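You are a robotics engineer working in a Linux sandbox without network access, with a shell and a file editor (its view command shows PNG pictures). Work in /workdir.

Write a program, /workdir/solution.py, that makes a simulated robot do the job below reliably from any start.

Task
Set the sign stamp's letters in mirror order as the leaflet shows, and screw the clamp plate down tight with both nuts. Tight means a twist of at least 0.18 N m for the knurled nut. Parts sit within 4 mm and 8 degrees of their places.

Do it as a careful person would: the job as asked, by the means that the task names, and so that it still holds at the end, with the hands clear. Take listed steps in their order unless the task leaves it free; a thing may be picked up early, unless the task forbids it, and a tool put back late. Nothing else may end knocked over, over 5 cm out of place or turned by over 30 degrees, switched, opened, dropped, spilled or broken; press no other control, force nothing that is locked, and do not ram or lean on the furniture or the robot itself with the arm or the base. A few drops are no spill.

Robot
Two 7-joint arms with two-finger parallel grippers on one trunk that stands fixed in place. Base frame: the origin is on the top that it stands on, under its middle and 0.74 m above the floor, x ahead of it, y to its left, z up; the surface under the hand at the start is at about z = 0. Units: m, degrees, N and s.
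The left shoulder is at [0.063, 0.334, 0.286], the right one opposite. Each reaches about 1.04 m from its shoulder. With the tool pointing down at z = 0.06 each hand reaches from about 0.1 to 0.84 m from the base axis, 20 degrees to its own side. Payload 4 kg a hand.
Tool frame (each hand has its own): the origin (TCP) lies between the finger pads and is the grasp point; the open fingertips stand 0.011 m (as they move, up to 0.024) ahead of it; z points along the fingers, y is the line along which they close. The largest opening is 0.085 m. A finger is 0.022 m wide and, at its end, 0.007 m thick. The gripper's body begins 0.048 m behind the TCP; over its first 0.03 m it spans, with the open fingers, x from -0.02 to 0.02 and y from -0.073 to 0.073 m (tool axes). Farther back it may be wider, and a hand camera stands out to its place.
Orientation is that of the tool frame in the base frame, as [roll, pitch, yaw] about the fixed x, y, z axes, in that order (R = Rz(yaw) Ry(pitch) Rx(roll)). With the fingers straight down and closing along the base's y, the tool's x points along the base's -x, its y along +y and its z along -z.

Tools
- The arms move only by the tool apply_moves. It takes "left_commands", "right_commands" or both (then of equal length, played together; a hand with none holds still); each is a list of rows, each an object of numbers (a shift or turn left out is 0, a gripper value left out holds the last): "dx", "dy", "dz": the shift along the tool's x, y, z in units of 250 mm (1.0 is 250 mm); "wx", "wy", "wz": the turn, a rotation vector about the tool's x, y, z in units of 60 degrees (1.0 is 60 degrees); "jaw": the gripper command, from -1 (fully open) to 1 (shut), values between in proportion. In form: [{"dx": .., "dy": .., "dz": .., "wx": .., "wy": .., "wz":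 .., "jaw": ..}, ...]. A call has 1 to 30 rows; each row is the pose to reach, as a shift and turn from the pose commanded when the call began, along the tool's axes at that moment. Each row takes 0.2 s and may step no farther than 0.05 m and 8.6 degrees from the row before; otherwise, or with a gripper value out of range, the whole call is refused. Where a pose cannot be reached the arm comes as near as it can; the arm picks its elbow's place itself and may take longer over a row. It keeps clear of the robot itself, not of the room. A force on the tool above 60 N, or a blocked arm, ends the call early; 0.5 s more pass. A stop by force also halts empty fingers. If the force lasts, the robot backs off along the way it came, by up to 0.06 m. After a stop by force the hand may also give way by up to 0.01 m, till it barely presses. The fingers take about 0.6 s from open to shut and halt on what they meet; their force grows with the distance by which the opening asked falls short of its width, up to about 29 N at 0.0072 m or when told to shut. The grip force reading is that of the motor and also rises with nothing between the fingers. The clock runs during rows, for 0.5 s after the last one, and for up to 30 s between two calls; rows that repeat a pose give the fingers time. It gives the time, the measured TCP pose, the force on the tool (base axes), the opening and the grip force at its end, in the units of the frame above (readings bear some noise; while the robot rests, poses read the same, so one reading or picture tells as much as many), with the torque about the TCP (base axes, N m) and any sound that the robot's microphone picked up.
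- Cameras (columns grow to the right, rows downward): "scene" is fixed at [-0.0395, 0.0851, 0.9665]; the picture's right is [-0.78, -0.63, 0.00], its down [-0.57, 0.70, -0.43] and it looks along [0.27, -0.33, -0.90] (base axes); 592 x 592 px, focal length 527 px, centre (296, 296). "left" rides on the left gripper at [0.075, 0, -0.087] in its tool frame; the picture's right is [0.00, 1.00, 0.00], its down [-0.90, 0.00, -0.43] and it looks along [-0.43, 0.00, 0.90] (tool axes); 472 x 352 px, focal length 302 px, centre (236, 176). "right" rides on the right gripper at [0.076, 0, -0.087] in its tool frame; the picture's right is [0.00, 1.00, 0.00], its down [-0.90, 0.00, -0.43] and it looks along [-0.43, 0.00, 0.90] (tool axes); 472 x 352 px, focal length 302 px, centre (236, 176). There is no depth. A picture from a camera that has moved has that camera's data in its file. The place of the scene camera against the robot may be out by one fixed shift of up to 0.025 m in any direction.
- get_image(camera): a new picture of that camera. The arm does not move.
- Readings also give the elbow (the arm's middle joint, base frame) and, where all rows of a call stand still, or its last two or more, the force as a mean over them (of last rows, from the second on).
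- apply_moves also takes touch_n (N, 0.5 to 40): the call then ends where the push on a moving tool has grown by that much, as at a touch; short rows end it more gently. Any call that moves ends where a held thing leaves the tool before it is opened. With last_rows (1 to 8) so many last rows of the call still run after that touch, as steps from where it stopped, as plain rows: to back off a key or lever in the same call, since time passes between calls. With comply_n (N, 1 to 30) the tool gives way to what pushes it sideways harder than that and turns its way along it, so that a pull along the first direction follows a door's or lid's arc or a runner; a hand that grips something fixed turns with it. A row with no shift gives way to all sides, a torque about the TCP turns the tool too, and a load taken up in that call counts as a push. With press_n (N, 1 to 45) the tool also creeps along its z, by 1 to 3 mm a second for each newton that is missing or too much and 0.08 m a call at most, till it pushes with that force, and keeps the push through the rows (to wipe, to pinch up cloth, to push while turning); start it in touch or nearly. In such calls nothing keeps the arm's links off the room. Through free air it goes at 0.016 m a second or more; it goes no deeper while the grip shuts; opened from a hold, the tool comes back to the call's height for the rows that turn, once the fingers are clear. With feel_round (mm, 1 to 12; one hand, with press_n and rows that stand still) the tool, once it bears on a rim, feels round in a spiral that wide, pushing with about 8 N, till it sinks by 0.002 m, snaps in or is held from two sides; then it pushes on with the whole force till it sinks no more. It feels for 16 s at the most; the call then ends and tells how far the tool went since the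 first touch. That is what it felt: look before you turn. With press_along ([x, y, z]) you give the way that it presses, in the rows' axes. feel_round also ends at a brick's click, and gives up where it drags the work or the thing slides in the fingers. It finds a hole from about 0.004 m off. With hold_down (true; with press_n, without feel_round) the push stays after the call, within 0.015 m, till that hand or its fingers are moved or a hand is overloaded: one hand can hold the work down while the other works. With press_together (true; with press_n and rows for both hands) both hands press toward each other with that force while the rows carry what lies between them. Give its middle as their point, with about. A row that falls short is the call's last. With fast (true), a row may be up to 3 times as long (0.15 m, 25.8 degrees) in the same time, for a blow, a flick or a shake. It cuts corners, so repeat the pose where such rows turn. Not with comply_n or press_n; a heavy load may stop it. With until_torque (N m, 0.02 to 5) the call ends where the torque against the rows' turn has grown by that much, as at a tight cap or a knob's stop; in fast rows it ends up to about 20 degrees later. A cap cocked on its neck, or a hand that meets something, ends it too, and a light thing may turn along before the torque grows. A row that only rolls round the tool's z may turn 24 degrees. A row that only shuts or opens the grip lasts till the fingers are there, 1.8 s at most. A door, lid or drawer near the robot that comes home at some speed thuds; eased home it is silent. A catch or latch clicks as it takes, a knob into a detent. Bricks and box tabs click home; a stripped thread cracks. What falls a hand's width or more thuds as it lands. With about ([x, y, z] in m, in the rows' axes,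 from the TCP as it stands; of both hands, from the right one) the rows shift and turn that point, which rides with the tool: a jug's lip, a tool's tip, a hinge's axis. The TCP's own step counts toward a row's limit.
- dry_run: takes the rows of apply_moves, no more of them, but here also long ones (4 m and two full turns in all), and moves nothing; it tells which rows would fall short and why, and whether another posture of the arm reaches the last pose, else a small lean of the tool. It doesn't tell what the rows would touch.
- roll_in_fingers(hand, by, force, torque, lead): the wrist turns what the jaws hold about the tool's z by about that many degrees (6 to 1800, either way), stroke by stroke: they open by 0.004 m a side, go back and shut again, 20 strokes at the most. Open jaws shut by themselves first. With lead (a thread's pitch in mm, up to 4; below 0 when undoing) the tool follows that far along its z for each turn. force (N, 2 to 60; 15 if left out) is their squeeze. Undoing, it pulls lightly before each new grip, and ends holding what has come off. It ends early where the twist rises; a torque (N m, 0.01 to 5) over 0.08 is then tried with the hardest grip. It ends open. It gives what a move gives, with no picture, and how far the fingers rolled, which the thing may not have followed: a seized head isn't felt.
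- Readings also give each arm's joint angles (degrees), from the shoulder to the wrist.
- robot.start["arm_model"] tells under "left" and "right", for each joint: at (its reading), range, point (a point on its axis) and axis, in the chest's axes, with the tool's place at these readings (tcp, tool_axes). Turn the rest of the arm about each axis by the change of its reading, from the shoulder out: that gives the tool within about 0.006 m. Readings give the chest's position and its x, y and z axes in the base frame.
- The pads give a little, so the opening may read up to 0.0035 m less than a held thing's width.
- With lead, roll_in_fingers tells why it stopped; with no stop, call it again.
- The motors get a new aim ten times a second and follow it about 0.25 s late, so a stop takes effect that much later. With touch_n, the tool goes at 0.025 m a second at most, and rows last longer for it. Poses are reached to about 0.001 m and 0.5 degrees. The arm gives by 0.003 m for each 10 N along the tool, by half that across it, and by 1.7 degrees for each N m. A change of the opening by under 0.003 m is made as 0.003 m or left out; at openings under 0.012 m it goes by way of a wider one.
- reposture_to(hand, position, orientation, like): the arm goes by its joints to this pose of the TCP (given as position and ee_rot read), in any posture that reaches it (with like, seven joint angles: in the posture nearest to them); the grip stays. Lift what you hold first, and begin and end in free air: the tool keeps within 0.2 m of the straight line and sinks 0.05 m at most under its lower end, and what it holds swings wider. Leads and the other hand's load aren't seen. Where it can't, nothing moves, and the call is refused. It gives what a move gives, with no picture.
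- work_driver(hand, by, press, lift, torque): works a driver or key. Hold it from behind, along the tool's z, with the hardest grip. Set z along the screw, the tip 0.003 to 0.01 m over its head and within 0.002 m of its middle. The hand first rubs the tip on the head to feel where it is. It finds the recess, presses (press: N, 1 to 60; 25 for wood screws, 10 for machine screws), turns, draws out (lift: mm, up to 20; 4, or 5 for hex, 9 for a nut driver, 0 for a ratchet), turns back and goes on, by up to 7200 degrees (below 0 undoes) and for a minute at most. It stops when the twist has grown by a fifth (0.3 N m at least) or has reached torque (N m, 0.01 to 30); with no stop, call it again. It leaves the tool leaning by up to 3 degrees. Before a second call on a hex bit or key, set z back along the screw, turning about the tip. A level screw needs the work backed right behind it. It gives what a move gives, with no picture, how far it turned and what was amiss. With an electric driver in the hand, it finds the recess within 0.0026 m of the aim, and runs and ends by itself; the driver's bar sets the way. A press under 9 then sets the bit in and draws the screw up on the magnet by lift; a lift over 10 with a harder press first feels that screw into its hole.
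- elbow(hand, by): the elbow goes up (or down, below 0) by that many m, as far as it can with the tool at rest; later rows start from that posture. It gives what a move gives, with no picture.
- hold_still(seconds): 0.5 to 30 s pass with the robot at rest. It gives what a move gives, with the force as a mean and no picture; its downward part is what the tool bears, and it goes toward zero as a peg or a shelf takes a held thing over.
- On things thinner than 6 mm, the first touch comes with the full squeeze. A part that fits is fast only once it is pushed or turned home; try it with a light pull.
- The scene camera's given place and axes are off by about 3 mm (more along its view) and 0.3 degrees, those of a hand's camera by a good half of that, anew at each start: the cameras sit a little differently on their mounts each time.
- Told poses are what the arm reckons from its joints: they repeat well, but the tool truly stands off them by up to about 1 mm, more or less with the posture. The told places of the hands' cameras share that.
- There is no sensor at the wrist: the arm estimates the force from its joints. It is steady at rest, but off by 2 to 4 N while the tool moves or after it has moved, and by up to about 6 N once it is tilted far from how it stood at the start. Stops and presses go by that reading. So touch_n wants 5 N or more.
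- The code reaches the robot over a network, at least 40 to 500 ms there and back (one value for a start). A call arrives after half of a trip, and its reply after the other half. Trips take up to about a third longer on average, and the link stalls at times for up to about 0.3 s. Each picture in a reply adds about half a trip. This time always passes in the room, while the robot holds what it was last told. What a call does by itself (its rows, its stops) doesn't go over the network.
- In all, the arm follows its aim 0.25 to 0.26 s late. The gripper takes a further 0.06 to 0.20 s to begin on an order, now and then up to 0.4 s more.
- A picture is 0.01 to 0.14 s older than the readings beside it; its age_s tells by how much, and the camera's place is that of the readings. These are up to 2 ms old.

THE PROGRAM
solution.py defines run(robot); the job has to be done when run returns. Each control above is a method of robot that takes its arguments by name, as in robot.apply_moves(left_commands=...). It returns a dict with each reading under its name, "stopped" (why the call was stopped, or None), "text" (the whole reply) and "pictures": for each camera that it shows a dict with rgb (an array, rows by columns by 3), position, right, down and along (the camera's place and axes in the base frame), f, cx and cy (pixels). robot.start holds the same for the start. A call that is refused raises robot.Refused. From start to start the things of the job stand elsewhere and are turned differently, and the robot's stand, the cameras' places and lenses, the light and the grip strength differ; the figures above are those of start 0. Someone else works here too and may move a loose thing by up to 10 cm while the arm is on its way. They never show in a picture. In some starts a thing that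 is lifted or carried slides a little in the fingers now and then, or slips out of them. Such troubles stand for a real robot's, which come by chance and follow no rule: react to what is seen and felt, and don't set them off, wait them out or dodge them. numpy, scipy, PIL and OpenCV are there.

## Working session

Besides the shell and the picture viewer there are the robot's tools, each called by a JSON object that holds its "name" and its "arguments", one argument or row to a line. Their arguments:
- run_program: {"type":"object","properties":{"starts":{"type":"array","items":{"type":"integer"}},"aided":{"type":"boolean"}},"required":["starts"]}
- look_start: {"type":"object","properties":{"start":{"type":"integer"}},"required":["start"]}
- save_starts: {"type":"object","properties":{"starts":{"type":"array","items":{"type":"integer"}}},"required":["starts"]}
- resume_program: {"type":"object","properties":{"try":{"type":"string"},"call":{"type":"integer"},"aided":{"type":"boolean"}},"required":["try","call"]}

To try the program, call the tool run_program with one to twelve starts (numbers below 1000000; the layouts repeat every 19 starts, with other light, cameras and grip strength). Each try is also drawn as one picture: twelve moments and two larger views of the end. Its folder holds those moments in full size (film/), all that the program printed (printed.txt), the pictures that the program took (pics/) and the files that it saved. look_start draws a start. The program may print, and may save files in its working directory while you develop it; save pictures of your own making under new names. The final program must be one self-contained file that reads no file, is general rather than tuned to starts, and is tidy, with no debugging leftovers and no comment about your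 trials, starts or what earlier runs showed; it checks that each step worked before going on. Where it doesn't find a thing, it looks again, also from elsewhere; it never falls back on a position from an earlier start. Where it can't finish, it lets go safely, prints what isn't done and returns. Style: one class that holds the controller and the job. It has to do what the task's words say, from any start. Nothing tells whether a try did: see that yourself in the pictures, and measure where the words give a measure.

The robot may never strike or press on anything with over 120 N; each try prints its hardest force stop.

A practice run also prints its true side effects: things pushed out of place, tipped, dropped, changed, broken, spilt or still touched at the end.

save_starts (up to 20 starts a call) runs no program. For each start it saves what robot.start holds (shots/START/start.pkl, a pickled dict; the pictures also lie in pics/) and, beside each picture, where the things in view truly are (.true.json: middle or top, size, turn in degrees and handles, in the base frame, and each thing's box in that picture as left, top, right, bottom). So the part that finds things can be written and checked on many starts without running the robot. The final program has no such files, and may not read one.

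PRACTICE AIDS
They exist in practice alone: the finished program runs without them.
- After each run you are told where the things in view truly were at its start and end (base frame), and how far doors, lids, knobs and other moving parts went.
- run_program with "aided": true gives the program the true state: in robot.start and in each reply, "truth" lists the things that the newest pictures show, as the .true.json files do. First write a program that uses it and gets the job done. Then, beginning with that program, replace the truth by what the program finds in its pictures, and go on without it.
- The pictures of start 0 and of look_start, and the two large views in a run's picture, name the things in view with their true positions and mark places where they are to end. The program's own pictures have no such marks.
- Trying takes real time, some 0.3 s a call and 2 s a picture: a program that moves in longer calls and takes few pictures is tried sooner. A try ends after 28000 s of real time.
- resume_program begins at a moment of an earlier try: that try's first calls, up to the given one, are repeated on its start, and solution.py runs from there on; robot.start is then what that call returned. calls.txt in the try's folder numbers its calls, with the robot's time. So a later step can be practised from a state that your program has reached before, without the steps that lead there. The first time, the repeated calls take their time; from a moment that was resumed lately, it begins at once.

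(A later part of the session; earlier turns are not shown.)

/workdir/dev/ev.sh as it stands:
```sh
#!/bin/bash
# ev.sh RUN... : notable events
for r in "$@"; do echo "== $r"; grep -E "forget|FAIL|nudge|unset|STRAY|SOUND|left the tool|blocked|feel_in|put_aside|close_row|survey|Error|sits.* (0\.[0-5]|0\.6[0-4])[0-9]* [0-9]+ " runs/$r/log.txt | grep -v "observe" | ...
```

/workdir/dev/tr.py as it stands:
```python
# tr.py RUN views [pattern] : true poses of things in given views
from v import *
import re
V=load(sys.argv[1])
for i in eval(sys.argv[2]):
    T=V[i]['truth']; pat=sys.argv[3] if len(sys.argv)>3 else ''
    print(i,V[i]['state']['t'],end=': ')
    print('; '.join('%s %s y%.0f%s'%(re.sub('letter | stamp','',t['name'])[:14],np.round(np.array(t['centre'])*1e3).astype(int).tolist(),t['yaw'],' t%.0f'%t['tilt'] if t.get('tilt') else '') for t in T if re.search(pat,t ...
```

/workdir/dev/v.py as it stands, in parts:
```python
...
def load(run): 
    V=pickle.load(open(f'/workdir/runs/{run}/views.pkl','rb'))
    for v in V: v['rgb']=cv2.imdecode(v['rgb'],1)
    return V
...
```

{"name": "run_program", "arguments": {
  "starts": [15,16,17,18,38,40,43,44,45,50,41,46],
  "aided": true
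}}

```text
start 15: the program ran to its end; ended at 1164 s after 697 calls; force stops 0; side effects: none; picture: runs/028_start15/film.png
truly, at the start (base frame, m): type bed middle [0.306, -0.027, 0.018], turned -90.0 degrees; letter s stamp middle [0.424, -0.177, 0.019], turned 171.0 degrees; letter p stamp middle [0.336, 0.351, 0.019], turned -53.0 degrees; letter r stamp middle [0.349, -0.259, 0.019], turned 112.0 degrees; letter i stamp middle [0.281, 0.433, 0.019], turned 142.0 degrees; letter n stamp middle [0.288, -0.293, 0.019], turned 103.0 degrees; letter g stamp middle [0.436, -0.247, 0.019], turned -23.0 degrees; daisy stamp middle [0.203, 0.261, 0.019], turned -42.0 degrees; letter f stamp middle [0.171, 0.022, 0.019], turned -160.0 degrees; letter a stamp middle [0.098, 0.102, 0.019], turned -174.0 degrees; letter i stamp middle [0.12, -0.059, 0.019], turned -94.0 degrees; letter r stamp middle [0.433, -0.406, 0.019], turned -116.0 degrees; daisy stamp middle [0.209, -0.279, 0.019], turned 81.0 degrees; clamp plate middle [0.432, 0.002, 0.017], turned -90.0 degrees; knurled nut middle [0.414, 0.159, 0.005], turned 139.0 degrees; knurled nut middle [0.186, -0.232, 0.005], turned 3.0 degrees
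truly, at the end (base frame, m): type bed middle [0.306, -0.025, 0.018], turned -91.0 degrees; letter s stamp middle [0.326, -0.074, 0.029], turned -91.0 degrees; letter p stamp middle [0.326, -0.054, 0.029], turned -91.0 degrees; letter r stamp middle [0.286, 0.007, 0.029], turned -91.0 degrees; letter i stamp middle [0.285, -0.013, 0.029], turned 89.0 degrees; letter n stamp middle [0.328, 0.006, 0.029], turned -91.0 degrees; letter g stamp middle [0.328, 0.025, 0.029], turned -91.0 degrees; daisy stamp middle [0.284, -0.073, 0.029], turned -91.0 degrees; letter f stamp middle [0.285, -0.052, 0.029], turned -91.0 degrees; letter a stamp middle [0.285, -0.033, 0.029], turned -91.0 degrees; letter i stamp middle [0.327, -0.014, 0.029], turned 89.0 degrees; letter r stamp middle [0.327, -0.034, 0.029], turned -91.0 degrees; daisy stamp middle [0.286, 0.026, 0.029], turned -91.0 degrees; clamp plate middle [0.306, -0.024, 0.022], turned -91.0 degrees; knurled nut middle [0.309, 0.075, 0.03], turned 125.0 degrees; knurled nut middle [0.304, -0.125, 0.03], turned -70.0 degrees
Done: the letters are set, the plate is on and both nuts are tight.
end t 1164.0 cpu 31

start 16: the program ran to its end; ended at 1615 s after 1153 calls; force stops 0; side effects: none; picture: runs/028_start16/film.png
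truly, at the start (base frame, m): type bed middle [0.252, -0.065, 0.018], turned -89.0 degrees; letter s stamp middle [0.122, -0.258, 0.019], turned -120.0 degrees; letter p stamp middle [0.382, 0.079, 0.019], turned -71.0 degrees; letter r stamp middle [0.243, -0.415, 0.019], turned -168.0 degrees; letter i stamp middle [0.206, 0.187, 0.019], turned -171.0 degrees; letter n stamp middle [0.079, -0.088, 0.019], turned 25.0 degrees; letter g stamp middle [0.271, -0.277, 0.019], turned 24.0 degrees; daisy stamp middle [0.084, 0.062, 0.019], turned -9.0 degrees; letter f stamp middle [0.4, 0.12, 0.019], turned 92.0 degrees; letter a stamp middle [0.364, 0.178, 0.019], turned 36.0 degrees; letter i stamp middle [0.445, 0.255, 0.019], turned 176.0 degrees; letter r stamp middle [-0.016, -0.36, 0.019], turned 158.0 degrees; daisy stamp middle [0.203, -0.323, 0.019], turned -178.0 degrees; clamp plate middle [0.363, -0.121, 0.017], turned -87.0 degrees; knurled nut middle [0.206, 0.123, 0.005], turned 50.0 degrees; knurled nut middle [0.025, -0.139, 0.005], turned -50.0 degrees
truly, at the end (base frame, m): type bed middle [0.252, -0.065, 0.018], turned -89.0 degrees; letter s stamp middle [0.274, -0.113, 0.03], turned -89.0 degrees; letter p stamp middle [0.273, -0.092, 0.03], turned -89.0 degrees; letter r stamp middle [0.273, -0.072, 0.03], turned -89.0 degrees; letter i stamp middle [0.206, 0.187, 0.019], turned -171.0 degrees; letter n stamp middle [0.272, -0.033, 0.03], turned 91.0 degrees; letter g stamp middle [0.272, -0.014, 0.03], turned -89.0 degrees; daisy stamp middle [0.084, 0.062, 0.019], turned -9.0 degrees; letter f stamp middle [0.4, 0.12, 0.019], turned 92.0 degrees; letter a stamp middle [0.364, 0.178, 0.019], turned 36.0 degrees; letter i stamp middle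 [0.273, -0.053, 0.03], turned -89.0 degrees; letter r stamp middle [-0.016, -0.36, 0.019], turned 158.0 degrees; daisy stamp middle [0.23, -0.015, 0.03], turned -89.0 degrees; clamp plate middle [0.363, -0.121, 0.017], turned -87.0 degrees; knurled nut middle [0.206, 0.123, 0.005], turned 50.0 degrees; knurled nut middle [0.025, -0.139, 0.005], turned -50.0 degrees
Not done, since too much went wrong: the R stamp of the lower row is not in place; the I stamp of the lower row is not in place; the A stamp of the lower row is not in place; the F stamp of the lower row is not in place; the daisy stamp of the lower row is not in place; the clamp plate is not in place; the left nut is not in place; the right nut is not in place.
end t 1615.3 cpu 122

start 17: the program ran to its end; ended at 1159 s after 604 calls; force stops 0; side effects: none; picture: runs/028_start17/film.png
truly, at the start (base frame, m): type bed middle [0.29, 0.017, 0.018], turned -93.0 degrees; letter s stamp middle [0.107, -0.079, 0.019], turned -58.0 degrees; letter p stamp middle [0.4, 0.196, 0.019], turned 120.0 degrees; letter r stamp middle [0.363, -0.279, 0.019], turned -147.0 degrees; letter i stamp middle [0.265, 0.19, 0.019], turned -29.0 degrees; letter n stamp middle [0.197, 0.021, 0.019], turned 86.0 degrees; letter g stamp middle [0.257, -0.229, 0.019], turned -28.0 degrees; daisy stamp middle [0.137, 0.041, 0.019], turned 115.0 degrees; letter f stamp middle [0.399, 0.288, 0.019], turned 13.0 degrees; letter a stamp middle [0.491, 0.07, 0.019], turned 171.0 degrees; letter i stamp middle [0.395, -0.171, 0.019], turned -51.0 degrees; letter r stamp middle [0.115, -0.196, 0.019], turned 45.0 degrees; daisy stamp middle [0.369, -0.372, 0.019], turned 123.0 degrees; clamp plate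 middle [0.415, 0.002, 0.017], turned -92.0 degrees; knurled nut middle [0.448, 0.266, 0.005], turned -143.0 degrees; knurled nut middle [0.205, -0.492, 0.005], turned 73.0 degrees
truly, at the end (base frame, m): type bed middle [0.286, 0.014, 0.018], turned -95.0 degrees; letter s stamp middle [0.303, -0.035, 0.029], turned -95.0 degrees; letter p stamp middle [0.305, -0.015, 0.029], turned -95.0 degrees; letter r stamp middle [0.268, 0.047, 0.029], turned -95.0 degrees; letter i stamp middle [0.308, 0.024, 0.029], turned -95.0 degrees; letter n stamp middle [0.31, 0.044, 0.029], turned -95.0 degrees; letter g stamp middle [0.311, 0.063, 0.029], turned -95.0 degrees; daisy stamp middle [0.269, 0.067, 0.029], turned 85.0 degrees; letter f stamp middle [0.263, -0.012, 0.029], turned -95.0 degrees; letter a stamp middle [0.264, 0.008, 0.029], turned -95.0 degrees; letter i stamp middle [0.266, 0.028, 0.029], turned 85.0 degrees; letter r stamp middle [0.306, 0.005, 0.029], turned -95.0 degrees; daisy stamp middle [0.261, -0.031, 0.029], turned 85.0 degrees; clamp plate middle [0.287, 0.015, 0.022], turned -95.0 degrees; knurled nut middle [0.295, 0.114, 0.03], turned 79.0 degrees; knurled nut middle [0.278, -0.085, 0.03], turned -65.0 degrees
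Done: the letters are set, the plate is on and both nuts are tight.
end t 1159.1 cpu 41

start 18: the program ran to its end; ended at 1180 s after 645 calls; force stops 0; side effects: none; picture: runs/028_start18/film.png
truly, at the start (base frame, m): type bed middle [0.174, 0.016, 0.018], turned 104.0 degrees; letter s stamp middle [0.463, -0.111, 0.019], turned 156.0 degrees; letter p stamp middle [0.278, 0.197, 0.019], turned 1.0 degrees; letter r stamp middle [0.195, -0.251, 0.019], turned -137.0 degrees; letter i stamp middle [0.316, 0.116, 0.019], turned -177.0 degrees; letter n stamp middle [0.501, -0.216, 0.019], turned -44.0 degrees; letter g stamp middle [0.282, -0.162, 0.019], turned 120.0 degrees; daisy stamp middle [0.144, 0.176, 0.019], turned 74.0 degrees; letter f stamp middle [0.238, 0.391, 0.019], turned -55.0 degrees; letter a stamp middle [0.46, 0.273, 0.019], turned -110.0 degrees; letter i stamp middle [0.393, 0.396, 0.019], turned 154.0 degrees; letter r stamp middle [0.33, -0.213, 0.019], turned -67.0 degrees; daisy stamp middle [0.319, -0.01, 0.019], turned -174.0 degrees; clamp plate middle [0.42, 0.048, 0.017], turned -90.0 degrees; knurled nut middle [0.332, 0.227, 0.005], turned -13.0 degrees; knurled nut middle [0.524, -0.152, 0.005], turned -5.0 degrees
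truly, at the end (base frame, m): type bed middle [0.174, 0.016, 0.018], turned 103.0 degrees; letter s stamp middle [0.205, -0.025, 0.029], turned -77.0 degrees; letter p stamp middle [0.201, -0.006, 0.029], turned -77.0 degrees; letter r stamp middle [0.147, 0.042, 0.029], turned -77.0 degrees; letter i stamp middle [0.192, 0.032, 0.029], turned -77.0 degrees; letter n stamp middle [0.187, 0.051, 0.029], turned -77.0 degrees; letter g stamp middle [0.183, 0.07, 0.029], turned -77.0 degrees; daisy stamp middle [0.164, -0.035, 0.029], turned 103.0 degrees; letter f stamp middle [0.16, -0.016, 0.029], turned -77.0 degrees; letter a stamp middle [0.155, 0.003, 0.029], turned -77.0 degrees; letter i stamp middle [0.151, 0.023, 0.029], turned 103.0 degrees; letter r stamp middle [0.196, 0.013, 0.029], turned -77.0 degrees; daisy stamp middle [0.142, 0.061, 0.029], turned -77.0 degrees; clamp plate middle [0.174, 0.017, 0.022], turned -77.0 degrees; knurled nut middle [0.197, -0.081, 0.03], turned 44.0 degrees; knurled nut middle [0.152, 0.114, 0.03], turned -20.0 degrees
Done: the letters are set, the plate is on and both nuts are tight.
end t 1179.7 cpu 34

start 38: the program ran to its end; ended at 1164 s after 628 calls; force stops 0; side effects: none; picture: runs/028_start38/film.png
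truly, at the start (base frame, m): type bed middle [0.31, -0.12, 0.018], turned -92.0 degrees; letter s stamp middle [0.131, -0.184, 0.019], turned -87.0 degrees; letter p stamp middle [0.189, 0.017, 0.019], turned -130.0 degrees; letter r stamp middle [0.357, -0.298, 0.019], turned 45.0 degrees; letter i stamp middle [0.325, 0.147, 0.019], turned -6.0 degrees; letter n stamp middle [0.115, -0.261, 0.019], turned -82.0 degrees; letter g stamp middle [0.19, -0.361, 0.019], turned 41.0 degrees; daisy stamp middle [0.11, 0.16, 0.019], turned 100.0 degrees; letter f stamp middle [0.424, 0.064, 0.019], turned 73.0 degrees; letter a stamp middle [0.295, 0.099, 0.019], turned -92.0 degrees; letter i stamp middle [0.358, 0.1, 0.019], turned -65.0 degrees; letter r stamp middle [0.339, -0.358, 0.019], turned -96.0 degrees; daisy stamp middle [0.157, -0.422, 0.019], turned -29.0 degrees; clamp plate middle [0.428, -0.125, 0.017], turned -93.0 degrees; knurled nut middle [0.24, 0.175, 0.005], turned 59.0 degrees; knurled nut middle [0.193, -0.089, 0.005], turned 153.0 degrees
truly, at the end (base frame, m): type bed middle [0.308, -0.12, 0.018], turned -92.0 degrees; letter s stamp middle [0.327, -0.169, 0.029], turned -92.0 degrees; letter p stamp middle [0.327, -0.149, 0.029], turned -92.0 degrees; letter r stamp middle [0.328, -0.129, 0.029], turned -92.0 degrees; letter i stamp middle [0.287, -0.108, 0.029], turned 88.0 degrees; letter n stamp middle [0.33, -0.09, 0.029], turned 88.0 degrees; letter g stamp middle [0.33, -0.07, 0.029], turned -92.0 degrees; daisy stamp middle [0.289, -0.068, 0.029], turned 88.0 degrees; letter f stamp middle [0.285, -0.147, 0.029], turned -92.0 degrees; letter a stamp middle [0.286, -0.127, 0.029], turned -92.0 degrees; letter i stamp middle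 [0.329, -0.109, 0.029], turned -92.0 degrees; letter r stamp middle [0.288, -0.088, 0.029], turned -92.0 degrees; daisy stamp middle [0.285, -0.167, 0.029], turned -92.0 degrees; clamp plate middle [0.308, -0.119, 0.022], turned -92.0 degrees; knurled nut middle [0.304, -0.22, 0.03], turned 115.0 degrees; knurled nut middle [0.311, -0.02, 0.03], turned 141.0 degrees
Done: the letters are set, the plate is on and both nuts are tight.
end t 1163.4 cpu 47

start 40: the program ran to its end; ended at 1002 s after 608 calls; force stops 0; side effects: none; picture: runs/028_start40/film.png
truly, at the start (base frame, m): type bed middle [0.298, 0.048, 0.018], turned -89.0 degrees; letter s stamp middle [0.356, -0.243, 0.019], turned 25.0 degrees; letter p stamp middle [0.173, 0.16, 0.019], turned -26.0 degrees; letter r stamp middle [0.121, -0.164, 0.019], turned -121.0 degrees; letter i stamp middle [0.321, 0.266, 0.019], turned -94.0 degrees; letter n stamp middle [0.308, -0.17, 0.019], turned 1.0 degrees; letter g stamp middle [0.107, 0.094, 0.019], turned -10.0 degrees; daisy stamp middle [0.453, 0.34, 0.019], turned -163.0 degrees; letter f stamp middle [0.485, 0.274, 0.019], turned 137.0 degrees; letter a stamp middle [0.411, 0.247, 0.019], turned -85.0 degrees; letter i stamp middle [0.195, 0.227, 0.019], turned 50.0 degrees; letter r stamp middle [0.433, -0.177, 0.019], turned 160.0 degrees; daisy stamp middle [0.185, -0.108, 0.019], turned 22.0 degrees; clamp plate middle [0.418, 0.028, 0.017], turned -92.0 degrees; knurled nut middle [0.3, 0.451, 0.005], turned 6.0 degrees; knurled nut middle [0.2, -0.31, 0.005], turned -98.0 degrees
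truly, at the end (base frame, m): type bed middle [0.3, 0.047, 0.018], turned -90.0 degrees; letter s stamp middle [0.322, -0.003, 0.029], turned -90.0 degrees; letter p stamp middle [0.321, 0.017, 0.029], turned -90.0 degrees; letter r stamp middle [0.279, 0.075, 0.029], turned -89.0 degrees; letter i stamp middle [0.279, 0.056, 0.029], turned -89.0 degrees; letter n stamp middle [0.321, 0.076, 0.029], turned -89.0 degrees; letter g stamp middle [0.321, 0.095, 0.029], turned -89.0 degrees; daisy stamp middle [0.28, -0.003, 0.029], turned -90.0 degrees; letter f stamp middle [0.28, 0.017, 0.029], turned -90.0 degrees; letter a stamp middle [0.279, 0.036, 0.029], turned -89.0 degrees; letter i stamp middle [0.321, 0.056, 0.029], turned 91.0 degrees; letter r stamp middle [0.321, 0.037, 0.029], turned -89.0 degrees; daisy stamp middle [0.279, 0.095, 0.029], turned -89.0 degrees; clamp plate middle [0.301, 0.046, 0.022], turned -90.0 degrees; knurled nut middle [0.3, 0.147, 0.03], turned 84.0 degrees; knurled nut middle [0.301, -0.053, 0.03], turned -173.0 degrees
Done: the letters are set, the plate is on and both nuts are tight.
end t 1002.3 cpu 43

start 43: the program ran to its end; ended at 1272 s after 723 calls; force stops 0; side effects: none; picture: runs/028_start43/film.png
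truly, at the start (base frame, m): type bed middle [0.31, 0.154, 0.018], turned -135.0 degrees; letter s stamp middle [0.171, 0.293, 0.019], turned -76.0 degrees; letter p stamp middle [0.46, 0.448, 0.019], turned -21.0 degrees; letter r stamp middle [0.232, -0.031, 0.019], turned 77.0 degrees; letter i stamp middle [0.489, 0.399, 0.019], turned 172.0 degrees; letter n stamp middle [0.026, 0.134, 0.019], turned 59.0 degrees; letter g stamp middle [0.248, 0.379, 0.019], turned -127.0 degrees; daisy stamp middle [0.389, 0.332, 0.019], turned 62.0 degrees; letter f stamp middle [0.404, 0.399, 0.019], turned 159.0 degrees; letter a stamp middle [0.561, 0.185, 0.019], turned 2.0 degrees; letter i stamp middle [0.402, 0.523, 0.019], turned 170.0 degrees; letter r stamp middle [0.1, -0.086, 0.019], turned -59.0 degrees; daisy stamp middle [0.083, 0.073, 0.019], turned 158.0 degrees; clamp plate middle [0.422, 0.102, 0.017], turned -132.0 degrees; knurled nut middle [0.506, 0.279, 0.005], turned 47.0 degrees; knurled nut middle [0.123, 0.218, 0.005], turned 44.0 degrees
truly, at the end (base frame, m): type bed middle [0.309, 0.151, 0.018], turned -135.0 degrees; letter s stamp middle [0.289, 0.101, 0.029], turned -135.0 degrees; letter p stamp middle [0.303, 0.115, 0.029], turned -135.0 degrees; letter r stamp middle [0.317, 0.129, 0.029], turned -135.0 degrees; letter i stamp middle [0.301, 0.173, 0.029], turned -135.0 degrees; letter n stamp middle [0.344, 0.157, 0.029], turned 45.0 degrees; letter g stamp middle [0.358, 0.171, 0.029], turned -135.0 degrees; daisy stamp middle [0.329, 0.2, 0.029], turned -135.0 degrees; letter f stamp middle [0.273, 0.145, 0.029], turned -135.0 degrees; letter a stamp middle [0.287, 0.159, 0.029], turned -135.0 degrees; letter i stamp middle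 [0.331, 0.143, 0.029], turned -135.0 degrees; letter r stamp middle [0.315, 0.187, 0.029], turned -135.0 degrees; daisy stamp middle [0.259, 0.131, 0.029], turned 45.0 degrees; clamp plate middle [0.309, 0.15, 0.022], turned -135.0 degrees; knurled nut middle [0.38, 0.222, 0.03], turned -146.0 degrees; knurled nut middle [0.239, 0.081, 0.03], turned 23.0 degrees
Done: the letters are set, the plate is on and both nuts are tight.
end t 1271.5 cpu 38

start 44: the program ran to its end; ended at 1083 s after 625 calls; force stops 0; side effects: none; picture: runs/028_start44/film.png
truly, at the start (base frame, m): type bed middle [0.289, 0.011, 0.018], turned -91.0 degrees; letter s stamp middle [0.187, 0.138, 0.019], turned 101.0 degrees; letter p stamp middle [0.357, 0.27, 0.019], turned -65.0 degrees; letter r stamp middle [0.286, -0.162, 0.019], turned -10.0 degrees; letter i stamp middle [0.216, 0.303, 0.019], turned 38.0 degrees; letter n stamp middle [0.333, -0.187, 0.019], turned 7.0 degrees; letter g stamp middle [0.211, -0.244, 0.019], turned -77.0 degrees; daisy stamp middle [0.496, 0.248, 0.019], turned 44.0 degrees; letter f stamp middle [0.442, 0.405, 0.019], turned 54.0 degrees; letter a stamp middle [0.358, 0.178, 0.019], turned -60.0 degrees; letter i stamp middle [0.428, 0.212, 0.019], turned 94.0 degrees; letter r stamp middle [0.45, -0.188, 0.019], turned 82.0 degrees; daisy stamp middle [0.178, -0.073, 0.019], turned -78.0 degrees; clamp plate middle [0.421, 0.01, 0.017], turned -90.0 degrees; knurled nut middle [0.089, 0.152, 0.005], turned -170.0 degrees; knurled nut middle [0.312, -0.297, 0.005], turned -176.0 degrees
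truly, at the end (base frame, m): type bed middle [0.249, 0.145, 0.018], turned 150.0 degrees; letter s stamp middle [0.195, 0.152, 0.029], turned 150.0 degrees; letter p stamp middle [0.212, 0.142, 0.029], turned 150.0 degrees; letter r stamp middle [0.229, 0.133, 0.029], turned 150.0 degrees; letter i stamp middle [0.267, 0.159, 0.029], turned -30.0 degrees; letter n stamp middle [0.263, 0.113, 0.029], turned 150.0 degrees; letter g stamp middle [0.28, 0.103, 0.029], turned 150.0 degrees; daisy stamp middle [0.216, 0.188, 0.029], turned -30.0 degrees; letter f stamp middle [0.233, 0.179, 0.029], turned 150.0 degrees; letter a stamp middle [0.25, 0.169, 0.029], turned 150.0 degrees; letter i stamp middle [0.246, 0.123, 0.029], turned -30.0 degrees; letter r stamp middle [0.284, 0.149, 0.029], turned 150.0 degrees; daisy stamp middle [0.301, 0.139, 0.029], turned -30.0 degrees; clamp plate middle [0.248, 0.145, 0.022], turned 150.0 degrees; knurled nut middle [0.163, 0.195, 0.03], turned 132.0 degrees; knurled nut middle [0.336, 0.095, 0.03], turned 139.0 degrees
Done: the letters are set, the plate is on and both nuts are tight.
end t 1083.2 cpu 45

start 45: the program ran to its end; ended at 965 s after 590 calls; force stops 0; side effects: none; picture: runs/028_start45/film.png
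truly, at the start (base frame, m): type bed middle [0.29, -0.072, 0.018], turned 103.0 degrees; letter s stamp middle [0.41, -0.228, 0.019], turned -170.0 degrees; letter p stamp middle [0.422, 0.222, 0.019], turned -73.0 degrees; letter r stamp middle [0.426, -0.103, 0.019], turned 35.0 degrees; letter i stamp middle [0.333, 0.339, 0.019], turned -36.0 degrees; letter n stamp middle [0.159, -0.106, 0.019], turned 140.0 degrees; letter g stamp middle [0.18, -0.186, 0.019], turned 138.0 degrees; daisy stamp middle [0.363, 0.284, 0.019], turned 16.0 degrees; letter f stamp middle [0.201, 0.273, 0.019], turned -92.0 degrees; letter a stamp middle [0.239, 0.186, 0.019], turned -137.0 degrees; letter i stamp middle [0.17, 0.176, 0.019], turned -161.0 degrees; letter r stamp middle [0.273, -0.239, 0.019], turned -98.0 degrees; daisy stamp middle [0.471, -0.254, 0.019], turned 81.0 degrees; clamp plate middle [0.441, 0.063, 0.017], turned -90.0 degrees; knurled nut middle [0.274, 0.126, 0.005], turned -47.0 degrees; knurled nut middle [0.089, -0.13, 0.005], turned 66.0 degrees
truly, at the end (base frame, m): type bed middle [0.29, -0.069, 0.018], turned 103.0 degrees; letter s stamp middle [0.321, -0.113, 0.029], turned -77.0 degrees; letter p stamp middle [0.317, -0.094, 0.029], turned -77.0 degrees; letter r stamp middle [0.312, -0.075, 0.029], turned -77.0 degrees; letter i stamp middle [0.308, -0.056, 0.029], turned -77.0 degrees; letter n stamp middle [0.303, -0.037, 0.029], turned 103.0 degrees; letter g stamp middle [0.299, -0.018, 0.029], turned -77.0 degrees; daisy stamp middle [0.28, -0.123, 0.029], turned -77.0 degrees; letter f stamp middle [0.276, -0.104, 0.029], turned -77.0 degrees; letter a stamp middle [0.271, -0.085, 0.029], turned -77.0 degrees; letter i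 stamp middle [0.267, -0.065, 0.029], turned 103.0 degrees; letter r stamp middle [0.262, -0.046, 0.029], turned -77.0 degrees; daisy stamp middle [0.258, -0.027, 0.029], turned -77.0 degrees; clamp plate middle [0.289, -0.07, 0.022], turned -77.0 degrees; knurled nut middle [0.267, 0.028, 0.03], turned 14.0 degrees; knurled nut middle [0.312, -0.166, 0.03], turned 149.0 degrees
Done: the letters are set, the plate is on and both nuts are tight.
end t 964.7 cpu 43

start 50: the program ran to its end; ended at 1012 s after 611 calls; force stops 0; side effects: none; picture: runs/028_start50/film.png
truly, at the start (base frame, m): type bed middle [0.289, 0.197, 0.018], turned -86.0 degrees; letter s stamp middle [0.465, -0.154, 0.019], turned -130.0 degrees; letter p stamp middle [0.381, 0.522, 0.019], turned -61.0 degrees; letter r stamp middle [0.431, -0.055, 0.019], turned -168.0 degrees; letter i stamp middle [0.131, 0.22, 0.019], turned -177.0 degrees; letter n stamp middle [0.086, -0.195, 0.019], turned 54.0 degrees; letter g stamp middle [0.18, 0.012, 0.019], turned 31.0 degrees; daisy stamp middle [0.315, 0.533, 0.019], turned -169.0 degrees; letter a stamp middle [0.208, 0.462, 0.019], turned -42.0 degrees; letter i stamp middle [0.412, 0.367, 0.019], turned -154.0 degrees; letter r stamp middle [0.243, -0.013, 0.019], turned 118.0 degrees; daisy stamp middle [0.158, -0.1, 0.019], turned 101.0 degrees; clamp plate middle [0.421, 0.125, 0.017], turned -84.0 degrees; knurled nut middle [0.463, 0.359, 0.005], turned 130.0 degrees; knurled nut middle [0.193, 0.109, 0.005], turned -111.0 degrees; plate rest middle [0.421, 0.125, 0.007], turned -84.0 degrees
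truly, at the end (base frame, m): type bed middle [0.288, 0.194, 0.018], turned -89.0 degrees; letter s stamp middle [0.309, 0.144, 0.029], turned -89.0 degrees; letter p stamp middle [0.309, 0.164, 0.029], turned -89.0 degrees; letter r stamp middle [0.266, 0.222, 0.029], turned -89.0 degrees; letter i stamp middle [0.267, 0.202, 0.029], turned 91.0 degrees; letter n stamp middle [0.308, 0.223, 0.029], turned -89.0 degrees; letter g stamp middle [0.308, 0.242, 0.029], turned -89.0 degrees; daisy stamp middle [0.268, 0.144, 0.029], turned -89.0 degrees; letter f stamp middle [0.267, 0.163, 0.029], turned -89.0 degrees; letter a stamp middle [0.267, 0.183, 0.029], turned -89.0 degrees; letter i stamp middle [0.309, 0.203, 0.029], turned -89.0 degrees; letter r stamp middle [0.309, 0.184, 0.029], turned -89.0 degrees; daisy stamp middle [0.266, 0.242, 0.029], turned -89.0 degrees; clamp plate middle [0.288, 0.193, 0.022], turned -89.0 degrees; knurled nut middle [0.289, 0.094, 0.03], turned 176.0 degrees; knurled nut middle [0.286, 0.294, 0.03], turned -13.0 degrees
Done: the letters are set, the plate is on and both nuts are tight.
end t 1012.4 cpu 35

start 41: the program ran to its end; ended at 1169 s after 700 calls; force stops 0; side effects: none; picture: runs/028_start41/film.png
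truly, at the start (base frame, m): type bed middle [0.246, 0.003, 0.018], turned -92.0 degrees; letter s stamp middle [0.146, -0.052, 0.019], turned -1.0 degrees; letter p stamp middle [0.098, 0.035, 0.019], turned -88.0 degrees; letter r stamp middle [0.288, -0.177, 0.019], turned -53.0 degrees; letter i stamp middle [0.011, 0.217, 0.019], turned 87.0 degrees; letter n stamp middle [0.408, -0.301, 0.019], turned -164.0 degrees; letter g stamp middle [0.133, 0.082, 0.019], turned -176.0 degrees; daisy stamp middle [0.389, 0.134, 0.019], turned 65.0 degrees; letter f stamp middle [0.334, 0.188, 0.019], turned -4.0 degrees; letter a stamp middle [0.214, 0.213, 0.019], turned -10.0 degrees; letter i stamp middle [0.232, 0.318, 0.019], turned -125.0 degrees; letter r stamp middle [0.333, -0.249, 0.019], turned 81.0 degrees; daisy stamp middle [0.172, -0.159, 0.019], turned 163.0 degrees; clamp plate middle [0.394, -0.043, 0.017], turned -88.0 degrees; knurled nut middle [0.387, 0.39, 0.005], turned -153.0 degrees; knurled nut middle [0.245, -0.328, 0.005], turned -11.0 degrees
truly, at the end (base frame, m): type bed middle [0.242, 0.001, 0.018], turned -93.0 degrees; letter s stamp middle [0.26, -0.05, 0.029], turned -94.0 degrees; letter p stamp middle [0.261, -0.031, 0.029], turned -93.0 degrees; letter r stamp middle [0.262, -0.011, 0.029], turned -93.0 degrees; letter i stamp middle [0.221, 0.011, 0.029], turned 87.0 degrees; letter n stamp middle [0.264, 0.028, 0.029], turned -93.0 degrees; letter g stamp middle [0.265, 0.048, 0.029], turned -93.0 degrees; daisy stamp middle [0.223, 0.05, 0.029], turned 87.0 degrees; letter f stamp middle [0.219, -0.028, 0.029], turned -93.0 degrees; letter a stamp middle [0.22, -0.009, 0.029], turned -93.0 degrees; letter i stamp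 middle [0.263, 0.008, 0.029], turned 87.0 degrees; letter r stamp middle [0.222, 0.03, 0.029], turned -93.0 degrees; daisy stamp middle [0.218, -0.048, 0.029], turned -93.0 degrees; clamp plate middle [0.242, 0.001, 0.022], turned -93.0 degrees; knurled nut middle [0.248, 0.101, 0.03], turned -102.0 degrees; knurled nut middle [0.236, -0.099, 0.03], turned 15.0 degrees
Done: the letters are set, the plate is on and both nuts are tight.
end t 1169.0 cpu 56

start 46: the program ran to its end; ended at 1125 s after 693 calls; force stops 0; side effects: none; picture: runs/028_start46/film.png
truly, at the start (base frame, m): type bed middle [0.22, 0.061, 0.018], turned 102.0 degrees; letter s stamp middle [0.261, -0.119, 0.019], turned -104.0 degrees; letter p stamp middle [0.179, 0.251, 0.019], turned 155.0 degrees; letter r stamp middle [0.122, -0.126, 0.019], turned 112.0 degrees; letter i stamp middle [0.322, 0.403, 0.019], turned -88.0 degrees; letter n stamp middle [0.328, -0.125, 0.019], turned -81.0 degrees; letter g stamp middle [0.152, -0.181, 0.019], turned 74.0 degrees; letter f stamp middle [0.246, 0.4, 0.019], turned 86.0 degrees; letter a stamp middle [0.327, 0.331, 0.019], turned -165.0 degrees; letter i stamp middle [0.276, 0.348, 0.019], turned -33.0 degrees; letter r stamp middle [0.338, -0.064, 0.019], turned 12.0 degrees; daisy stamp middle [0.328, -0.247, 0.019], turned 35.0 degrees; clamp plate middle [0.371, 0.11, 0.017], turned -90.0 degrees; knurled nut middle [0.403, -0.031, 0.005], turned 40.0 degrees; knurled nut middle [0.302, -0.18, 0.005], turned 175.0 degrees; leaflet middle [0.563, 0.14, 0.133], turned -92.0 degrees
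truly, at the end (base frame, m): type bed middle [0.22, 0.06, 0.018], turned 100.0 degrees; letter s stamp middle [0.249, 0.017, 0.029], turned -79.0 degrees; letter p stamp middle [0.246, 0.036, 0.029], turned -79.0 degrees; letter r stamp middle [0.242, 0.056, 0.029], turned -79.0 degrees; letter i stamp middle [0.239, 0.075, 0.029], turned -80.0 degrees; letter n stamp middle [0.235, 0.094, 0.029], turned 100.0 degrees; letter g stamp middle [0.232, 0.114, 0.029], turned -80.0 degrees; daisy stamp middle [0.208, 0.009, 0.029], turned 101.0 degrees; letter f stamp middle [0.205, 0.029, 0.029], turned -79.0 degrees; letter a stamp middle [0.201, 0.048, 0.029], turned -79.0 degrees; letter i stamp middle [0.198, 0.067, 0.029], turned -80.0 degrees; letter r stamp middle [0.194, 0.087, 0.029], turned -80.0 degrees; daisy stamp middle [0.19, 0.106, 0.029], turned -80.0 degrees; clamp plate middle [0.22, 0.061, 0.022], turned -80.0 degrees; knurled nut middle [0.202, 0.159, 0.03], turned 36.0 degrees; knurled nut middle [0.238, -0.038, 0.03], turned -155.0 degrees
Done: the letters are set, the plate is on and both nuts are tight.
end t 1124.7 cpu 34
```

```bash
cd /workdir && N=14 bash dev/ev.sh 028_start44 028_start16; grep "bed view" runs/028_start44/log.txt | awk '{print $1,$4,$5,$6,$7,$8,$10}' | awk '{gsub(/[\[\],]/,""); if ($4*$4+$5*$5>9 || $3=="False") print}'
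```

```text
== 028_start44
 2 4.4 survey
 97 146.4 close_row left the N stamp of the upper row
140 219.3 feel_in left 2
== 028_start16
 2 4.5 survey
125 199.2 put_aside left the R stamp of the upper row
178 275.6 put_aside left the S stamp of the upper row
223 338.9 nudge stamp:R:loose
223 338.9 forget stamp:R:loose
223 338.9 survey 0
256 381.8 nudge stamp:R:loose
256 381.8 forget stamp:R:loose
256 381.8 survey 0
271 401.8 nudge stamp:R:loose
271 401.8 forget stamp:R:loose
271 401.8 survey 0
287 424.4 nudge stamp:R:loose
287 424.4 forget stamp:R:loose
72 view20 True 4.0 -0.2 0.1 0.8624
79 view21 True -4.2 -0.3 -0.3 0.9234
550 view69 False 0.0 0.0 0.0 0.1419
553 view70 False 0.0 0.0 0.0 0.368
556 view71 True 4.6 18.6 -13.8 0.8489
614 view74 True -123.8 -99.3 75.5 0.6776
```

```bash
cd /workdir && grep -vE "elbow|STEP|sits stamp" runs/028_start44/log.txt | awk '$1>=440 && $1<=630' | cut -c1-170 | sed -E "s/stopped in row ([0-9]+) \(\w+ hand\): (.{30}).*/STOP \1 \2/" | awk '!/stroke/ || $1>=500' | head -60; python dev/tr.py 028_start44 "range(65,76)" "bed"
```

```text
442  761.3 observe right view65 n
442  761.3 take way(right nut:None:loose P(0.0895 0.1522 0.0265 y0.0 l0.0))
444  765.9  play right 11 {'touch_n': 8.0} err [-0.2, -0.1, 0.7, -0.2, -0.1, 0.2] F [-0.1, 2.8, -0.5] w 0.0389  
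447  769.8 seat_nut right the right nut
450  773.6  grip view66 True [-0.1, -0.1, 0.3, -0.0, 0.1, 0.0] sup [0.751 69]
450  773.6  bed view66 True [1.1, 2.1, -0.9] sup [0.9043 181]
452  777.4  play right 5 {'touch_n': 6.0} err [0.2, 0.4, -2.3, -0.2, 0.1, -0.4] F [1.2, 3.3, 0.6] w 0.0256 STOP 5 the force on the tool changed 
452  777.4  nut at [0.0002, -0.0005, 0.0063]
453  781.3  play right 16 {'press_n': 5.0} err [-0.0, 0.2, 0.3, -0.3, 0.1, 0.2] F [0.5, 1.2, 2.3] w 0.0256  
457  784.9 bed view67 True [0.0, 0.3, 0.1] sup [0.8281 316]
457  784.9 sits nut None 1 1 0.7778 63 1 [-0.5, -0.0, 5.0, -0.4, 0.0, 0.0]
457  784.9 turn_down nut:None:set
460  790.9  bed view68 True [0.3, 0.4, 0.1] sup [0.8917 221]
462  794.6  play right 8 {'touch_n': 8.0} err [0.1, -0.3, 0.3, -0.1, 0.1, 0.1] F [1.1, 2.6, 0.2] w 0.0412  
502  860.6  stroke 9 -78.75 23.9 23.9 [0.3, -0.0, 0.1] 26.5
506  867.1  stroke 10 -56.25 23.9 23.9 [-0.4, -0.0, 0.0] 39.3
510  874.3  stroke 11 -78.75 23.9 23.9 [0.4, -0.1, -0.4] 27.5
514  880.7  stroke 12 -56.25 23.9 23.9 [0.2, 0.3, 0.1] 40.1
518  888.1  stroke 13 -78.75 23.9 23.9 [-0.5, -0.0, -0.3] 26.3
522  894.7  stroke 14 -56.25 23.9 23.9 [0.5, -0.0, -0.4] 36.3
526  902.0  stroke 15 -78.75 23.9 23.9 [-0.1, -0.0, -0.4] 24.3
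530  908.5  stroke 16 -56.25 23.9 23.9 [0.3, -0.1, -0.6] 32.3
534  915.4  stroke 17 -78.75 23.9 23.9 [-0.0, 0.2, 0.0] 23.6
538  921.7  stroke 18 -56.25 23.9 25.6 [-0.0, -0.3, -0.1] 29
542  928.6  stroke 19 -67.5 25.9 23.9 [0.3, 0.1, -0.4] 22.2
546  935.8  stroke 20 -45 23.9 25.2 [0.1, 0.1, 0.4] 31.6
547  937.5 turn_down nut:None:set
550  942.2  bed view69 False [0.0, 0.0, 0.0] sup [0.1419 278]
550  942.2 inspect
553  946.1  bed view70 False [0.0, 0.0, 0.0] sup [0.368 263]
556  952.0  bed view71 True [4.6, 18.6, -13.8] sup [0.8489 386]
560  959.0  bed view72 True [-1.3, -0.2, -0.0] sup [0.888 423]
560  959.0  sits nut None 2 2 0.9314 102 1 [0.0, -0.2, -1.8, 0.1, -0.1, -0.0]
560  959.0  sits plate None 2 1 0.8309 347 1 [0.7, -0.0, -0.6, 0.4, 0.4, -0.1]
560  959.0  sits nut None 2 1 0.9857 70 1 [1.3, 0.0, 2.8, 0.2, -0.6, -0.0]
560  959.0 turn_down nut:None:set
563  964.8  bed view73 True [2.3, -0.0, 0.5] sup [0.7637 143]
565  970.0  play right 8 {'touch_n': 8.0} err [-0.2, -0.1, 0.1, 0.1, 0.1, 0.1] F [1.9, 2.0, -0.9] w 0.0416  
569  977.0  stroke 0 -56.25 25.9 24.8 [-0.1, -0.0, 0.2] 43.3
573  984.4  stroke 1 -67.5 25.6 25.6 [0.2, 0.3, -0.1] 27.5
577  992.2  stroke 2 -78.75 23.9 24.8 [-0.1, 0.4, 0.3] 24.9
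581  999.2  stroke 3 -45 25.6 24.8 [-0.4, -0.4, 0.1] 35.1
585 1007.1  stroke 4 -56.25 24.8 25.6 [1.2, -2.0, -0.1] 32.1
589 1015.4  stroke 5 -67.5 24.8 25.6 [-0.5, -0.1, -0.4] 21.2
593 1023.5  stroke 6 -78.75 25.9 24.5 [-0.2, 0.2, -0.5] 18.1
597 1031.7  stroke 7 -56.25 24.5 25.9 [1.0, -1.8, 0.0] 42.1
601 1040.2  stroke 8 -67.5 24.8 25.6 [-0.5, -0.4, 0.1] 24.6
605 1047.1  stroke 9 -78.75 25.9 24.5 [-0.2, -0.0, -0.3] 21.3
609 1055.6  stroke 10 -56.25 24.5 25.9 [-0.4, -0.3, -0.4] 42.1
610 1057.3 inspect
614 1062.1  bed view74 True [-123.8, -99.3, 75.5] sup [0.6776 362]
617 1067.8  bed view75 True [-1.2, 0.5, -0.1] sup [0.8022 149]
617 1067.8  sits nut None 2 1 0.9222 90 1 [1.6, 0.0, 0.5, -0.1, -0.0, 0.0]
617 1067.8  sits plate None 2 1 0.9188 164 1 [-0.3, -0.1, -0.3, 0.2, -0.6, -0.0]
617 1067.8  sits nut None 2 0 0.9397 20 1 [-0.1, 0.6, 6.4, -0.2, -0.0, 0.0]
621 1075.1  bed view76 True [1.8, -0.5, -0.0] sup [0.7646 186]
621 1075.1  sits nut None 2 0 0 0 1 [0.0, 0.0, 0.0, 0.0, 0.0, -0.0]
621 1075.1 withdraw
623 1078.7  park right
65 761.3: type bed [291, 7, 18] y-92
66 773.6: type bed [291, 7, 18] y-92
67 784.9: type bed [291, 7, 18] y-92
68 790.9: type bed [291, 7, 18] y-92
69 942.2: type bed [311, 3, 18] y-106
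70 946.1: type bed [311, 3, 18] y-106
71 952.0: type bed [311, 3, 18] y-106
72 959.0: type bed [311, 3, 18] y-106
73 964.8: type bed [311, 3, 18] y-106
74 1062.1: type bed [249, 145, 18] y150
75 1067.8: type bed [249, 145, 18] y150
```

```bash
cd /workdir && cat > dev/t26.py <<'E'
import pickle,glob,numpy as np,sys,re
for f in sorted(glob.glob('/workdir/runs/*/views.pkl')):
    r=f.split('/')[-2]
    if r[:3] not in sys.argv[1:]: continue
    V=pickle.load(open(f,'rb')); F={'left':[],'right':[]}; Y=[]
    for v in V:
        for t in v['things']:
            if t['state']=='held' and t['kind']=='stamp': F[t['hand']].append(v['state'][t['hand']+'_finger_force'])
        if any(t['kind']=='plate' and t['state']=='set' for t in v['things']):
            Y+=[t['yaw'] for t in v.get('truth') or () if 'bed' in t['name']]
    L=open(f[:-9]+'log.txt').read(); n=[len(re.findall('stroke',p)) for p in L.split('turn_down')[1:]]
    if Y: print(r,{k:round(float(np.median(x)),1) for k,x in F.items() if x},'bed turn',round(Y[-1]-Y[0],1),'strokes',n,re.findall(r'seat_nut (\w+)',L))
E
python dev/t26.py 025 028
```

```text
025_start1 {'left': 31.6, 'right': 31.4} bed turn 1.0 strokes [22, 21, 5] ['right', 'right']
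025_start10 {'left': 28.6, 'right': 28.7} bed turn -1.0 strokes [21, 21, 9] ['right', 'left']
025_start13 {'left': 29.9, 'right': 29.8} bed turn -1.0 strokes [21, 21, 5] ['left', 'left']
025_start14 {'left': 20.9, 'right': 20.9} bed turn 0.0 strokes [22, 22, 6] ['left', 'right']
025_start4 {'left': 32.8, 'right': 32.9} bed turn -1.0 strokes [26, 21, 6] ['right', 'right']
025_start9 {'left': 28.7, 'right': 28.9} bed turn -1.0 strokes [21, 28, 9, 6] ['right', 'right']
028_start15 {'left': 35.7, 'right': 35.7} bed turn -1.0 strokes [26, 28, 4, 6] ['right', 'left']
028_start17 {'left': 25.6, 'right': 25.8} bed turn -2.0 strokes [22, 21, 4] ['left', 'right']
028_start18 {'left': 27.0, 'right': 26.8} bed turn -1.0 strokes [21, 22, 7] ['right', 'right']
028_start38 {'left': 26.5, 'right': 26.8} bed turn 0.0 strokes [22, 21, 5] ['right', 'right']
028_start40 {'left': 26.8, 'right': 26.8} bed turn -1.0 strokes [22, 22, 4] ['left', 'left']
028_start41 {'left': 36.0, 'right': 35.7} bed turn -1.0 strokes [21, 28, 8] ['left', 'left']
028_start43 {'left': 22.9, 'right': 22.6} bed turn 0.0 strokes [22, 21, 5] ['left', 'right']
028_start44 {'left': 43.9, 'right': 43.7} bed turn 241.0 strokes [21, 21, 0, 11] ['right', 'right']
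028_start45 {'left': 27.6, 'right': 27.5} bed turn 0.0 strokes [22, 22, 3] ['left', 'left']
028_start46 {'left': 41.8, 'right': 41.8} bed turn -2.0 strokes [21, 22, 5] ['right', 'right']
028_start50 {'left': 37.8, 'right': 37.8} bed turn -2.0 strokes [21, 21, 5] ['left', 'left']
```

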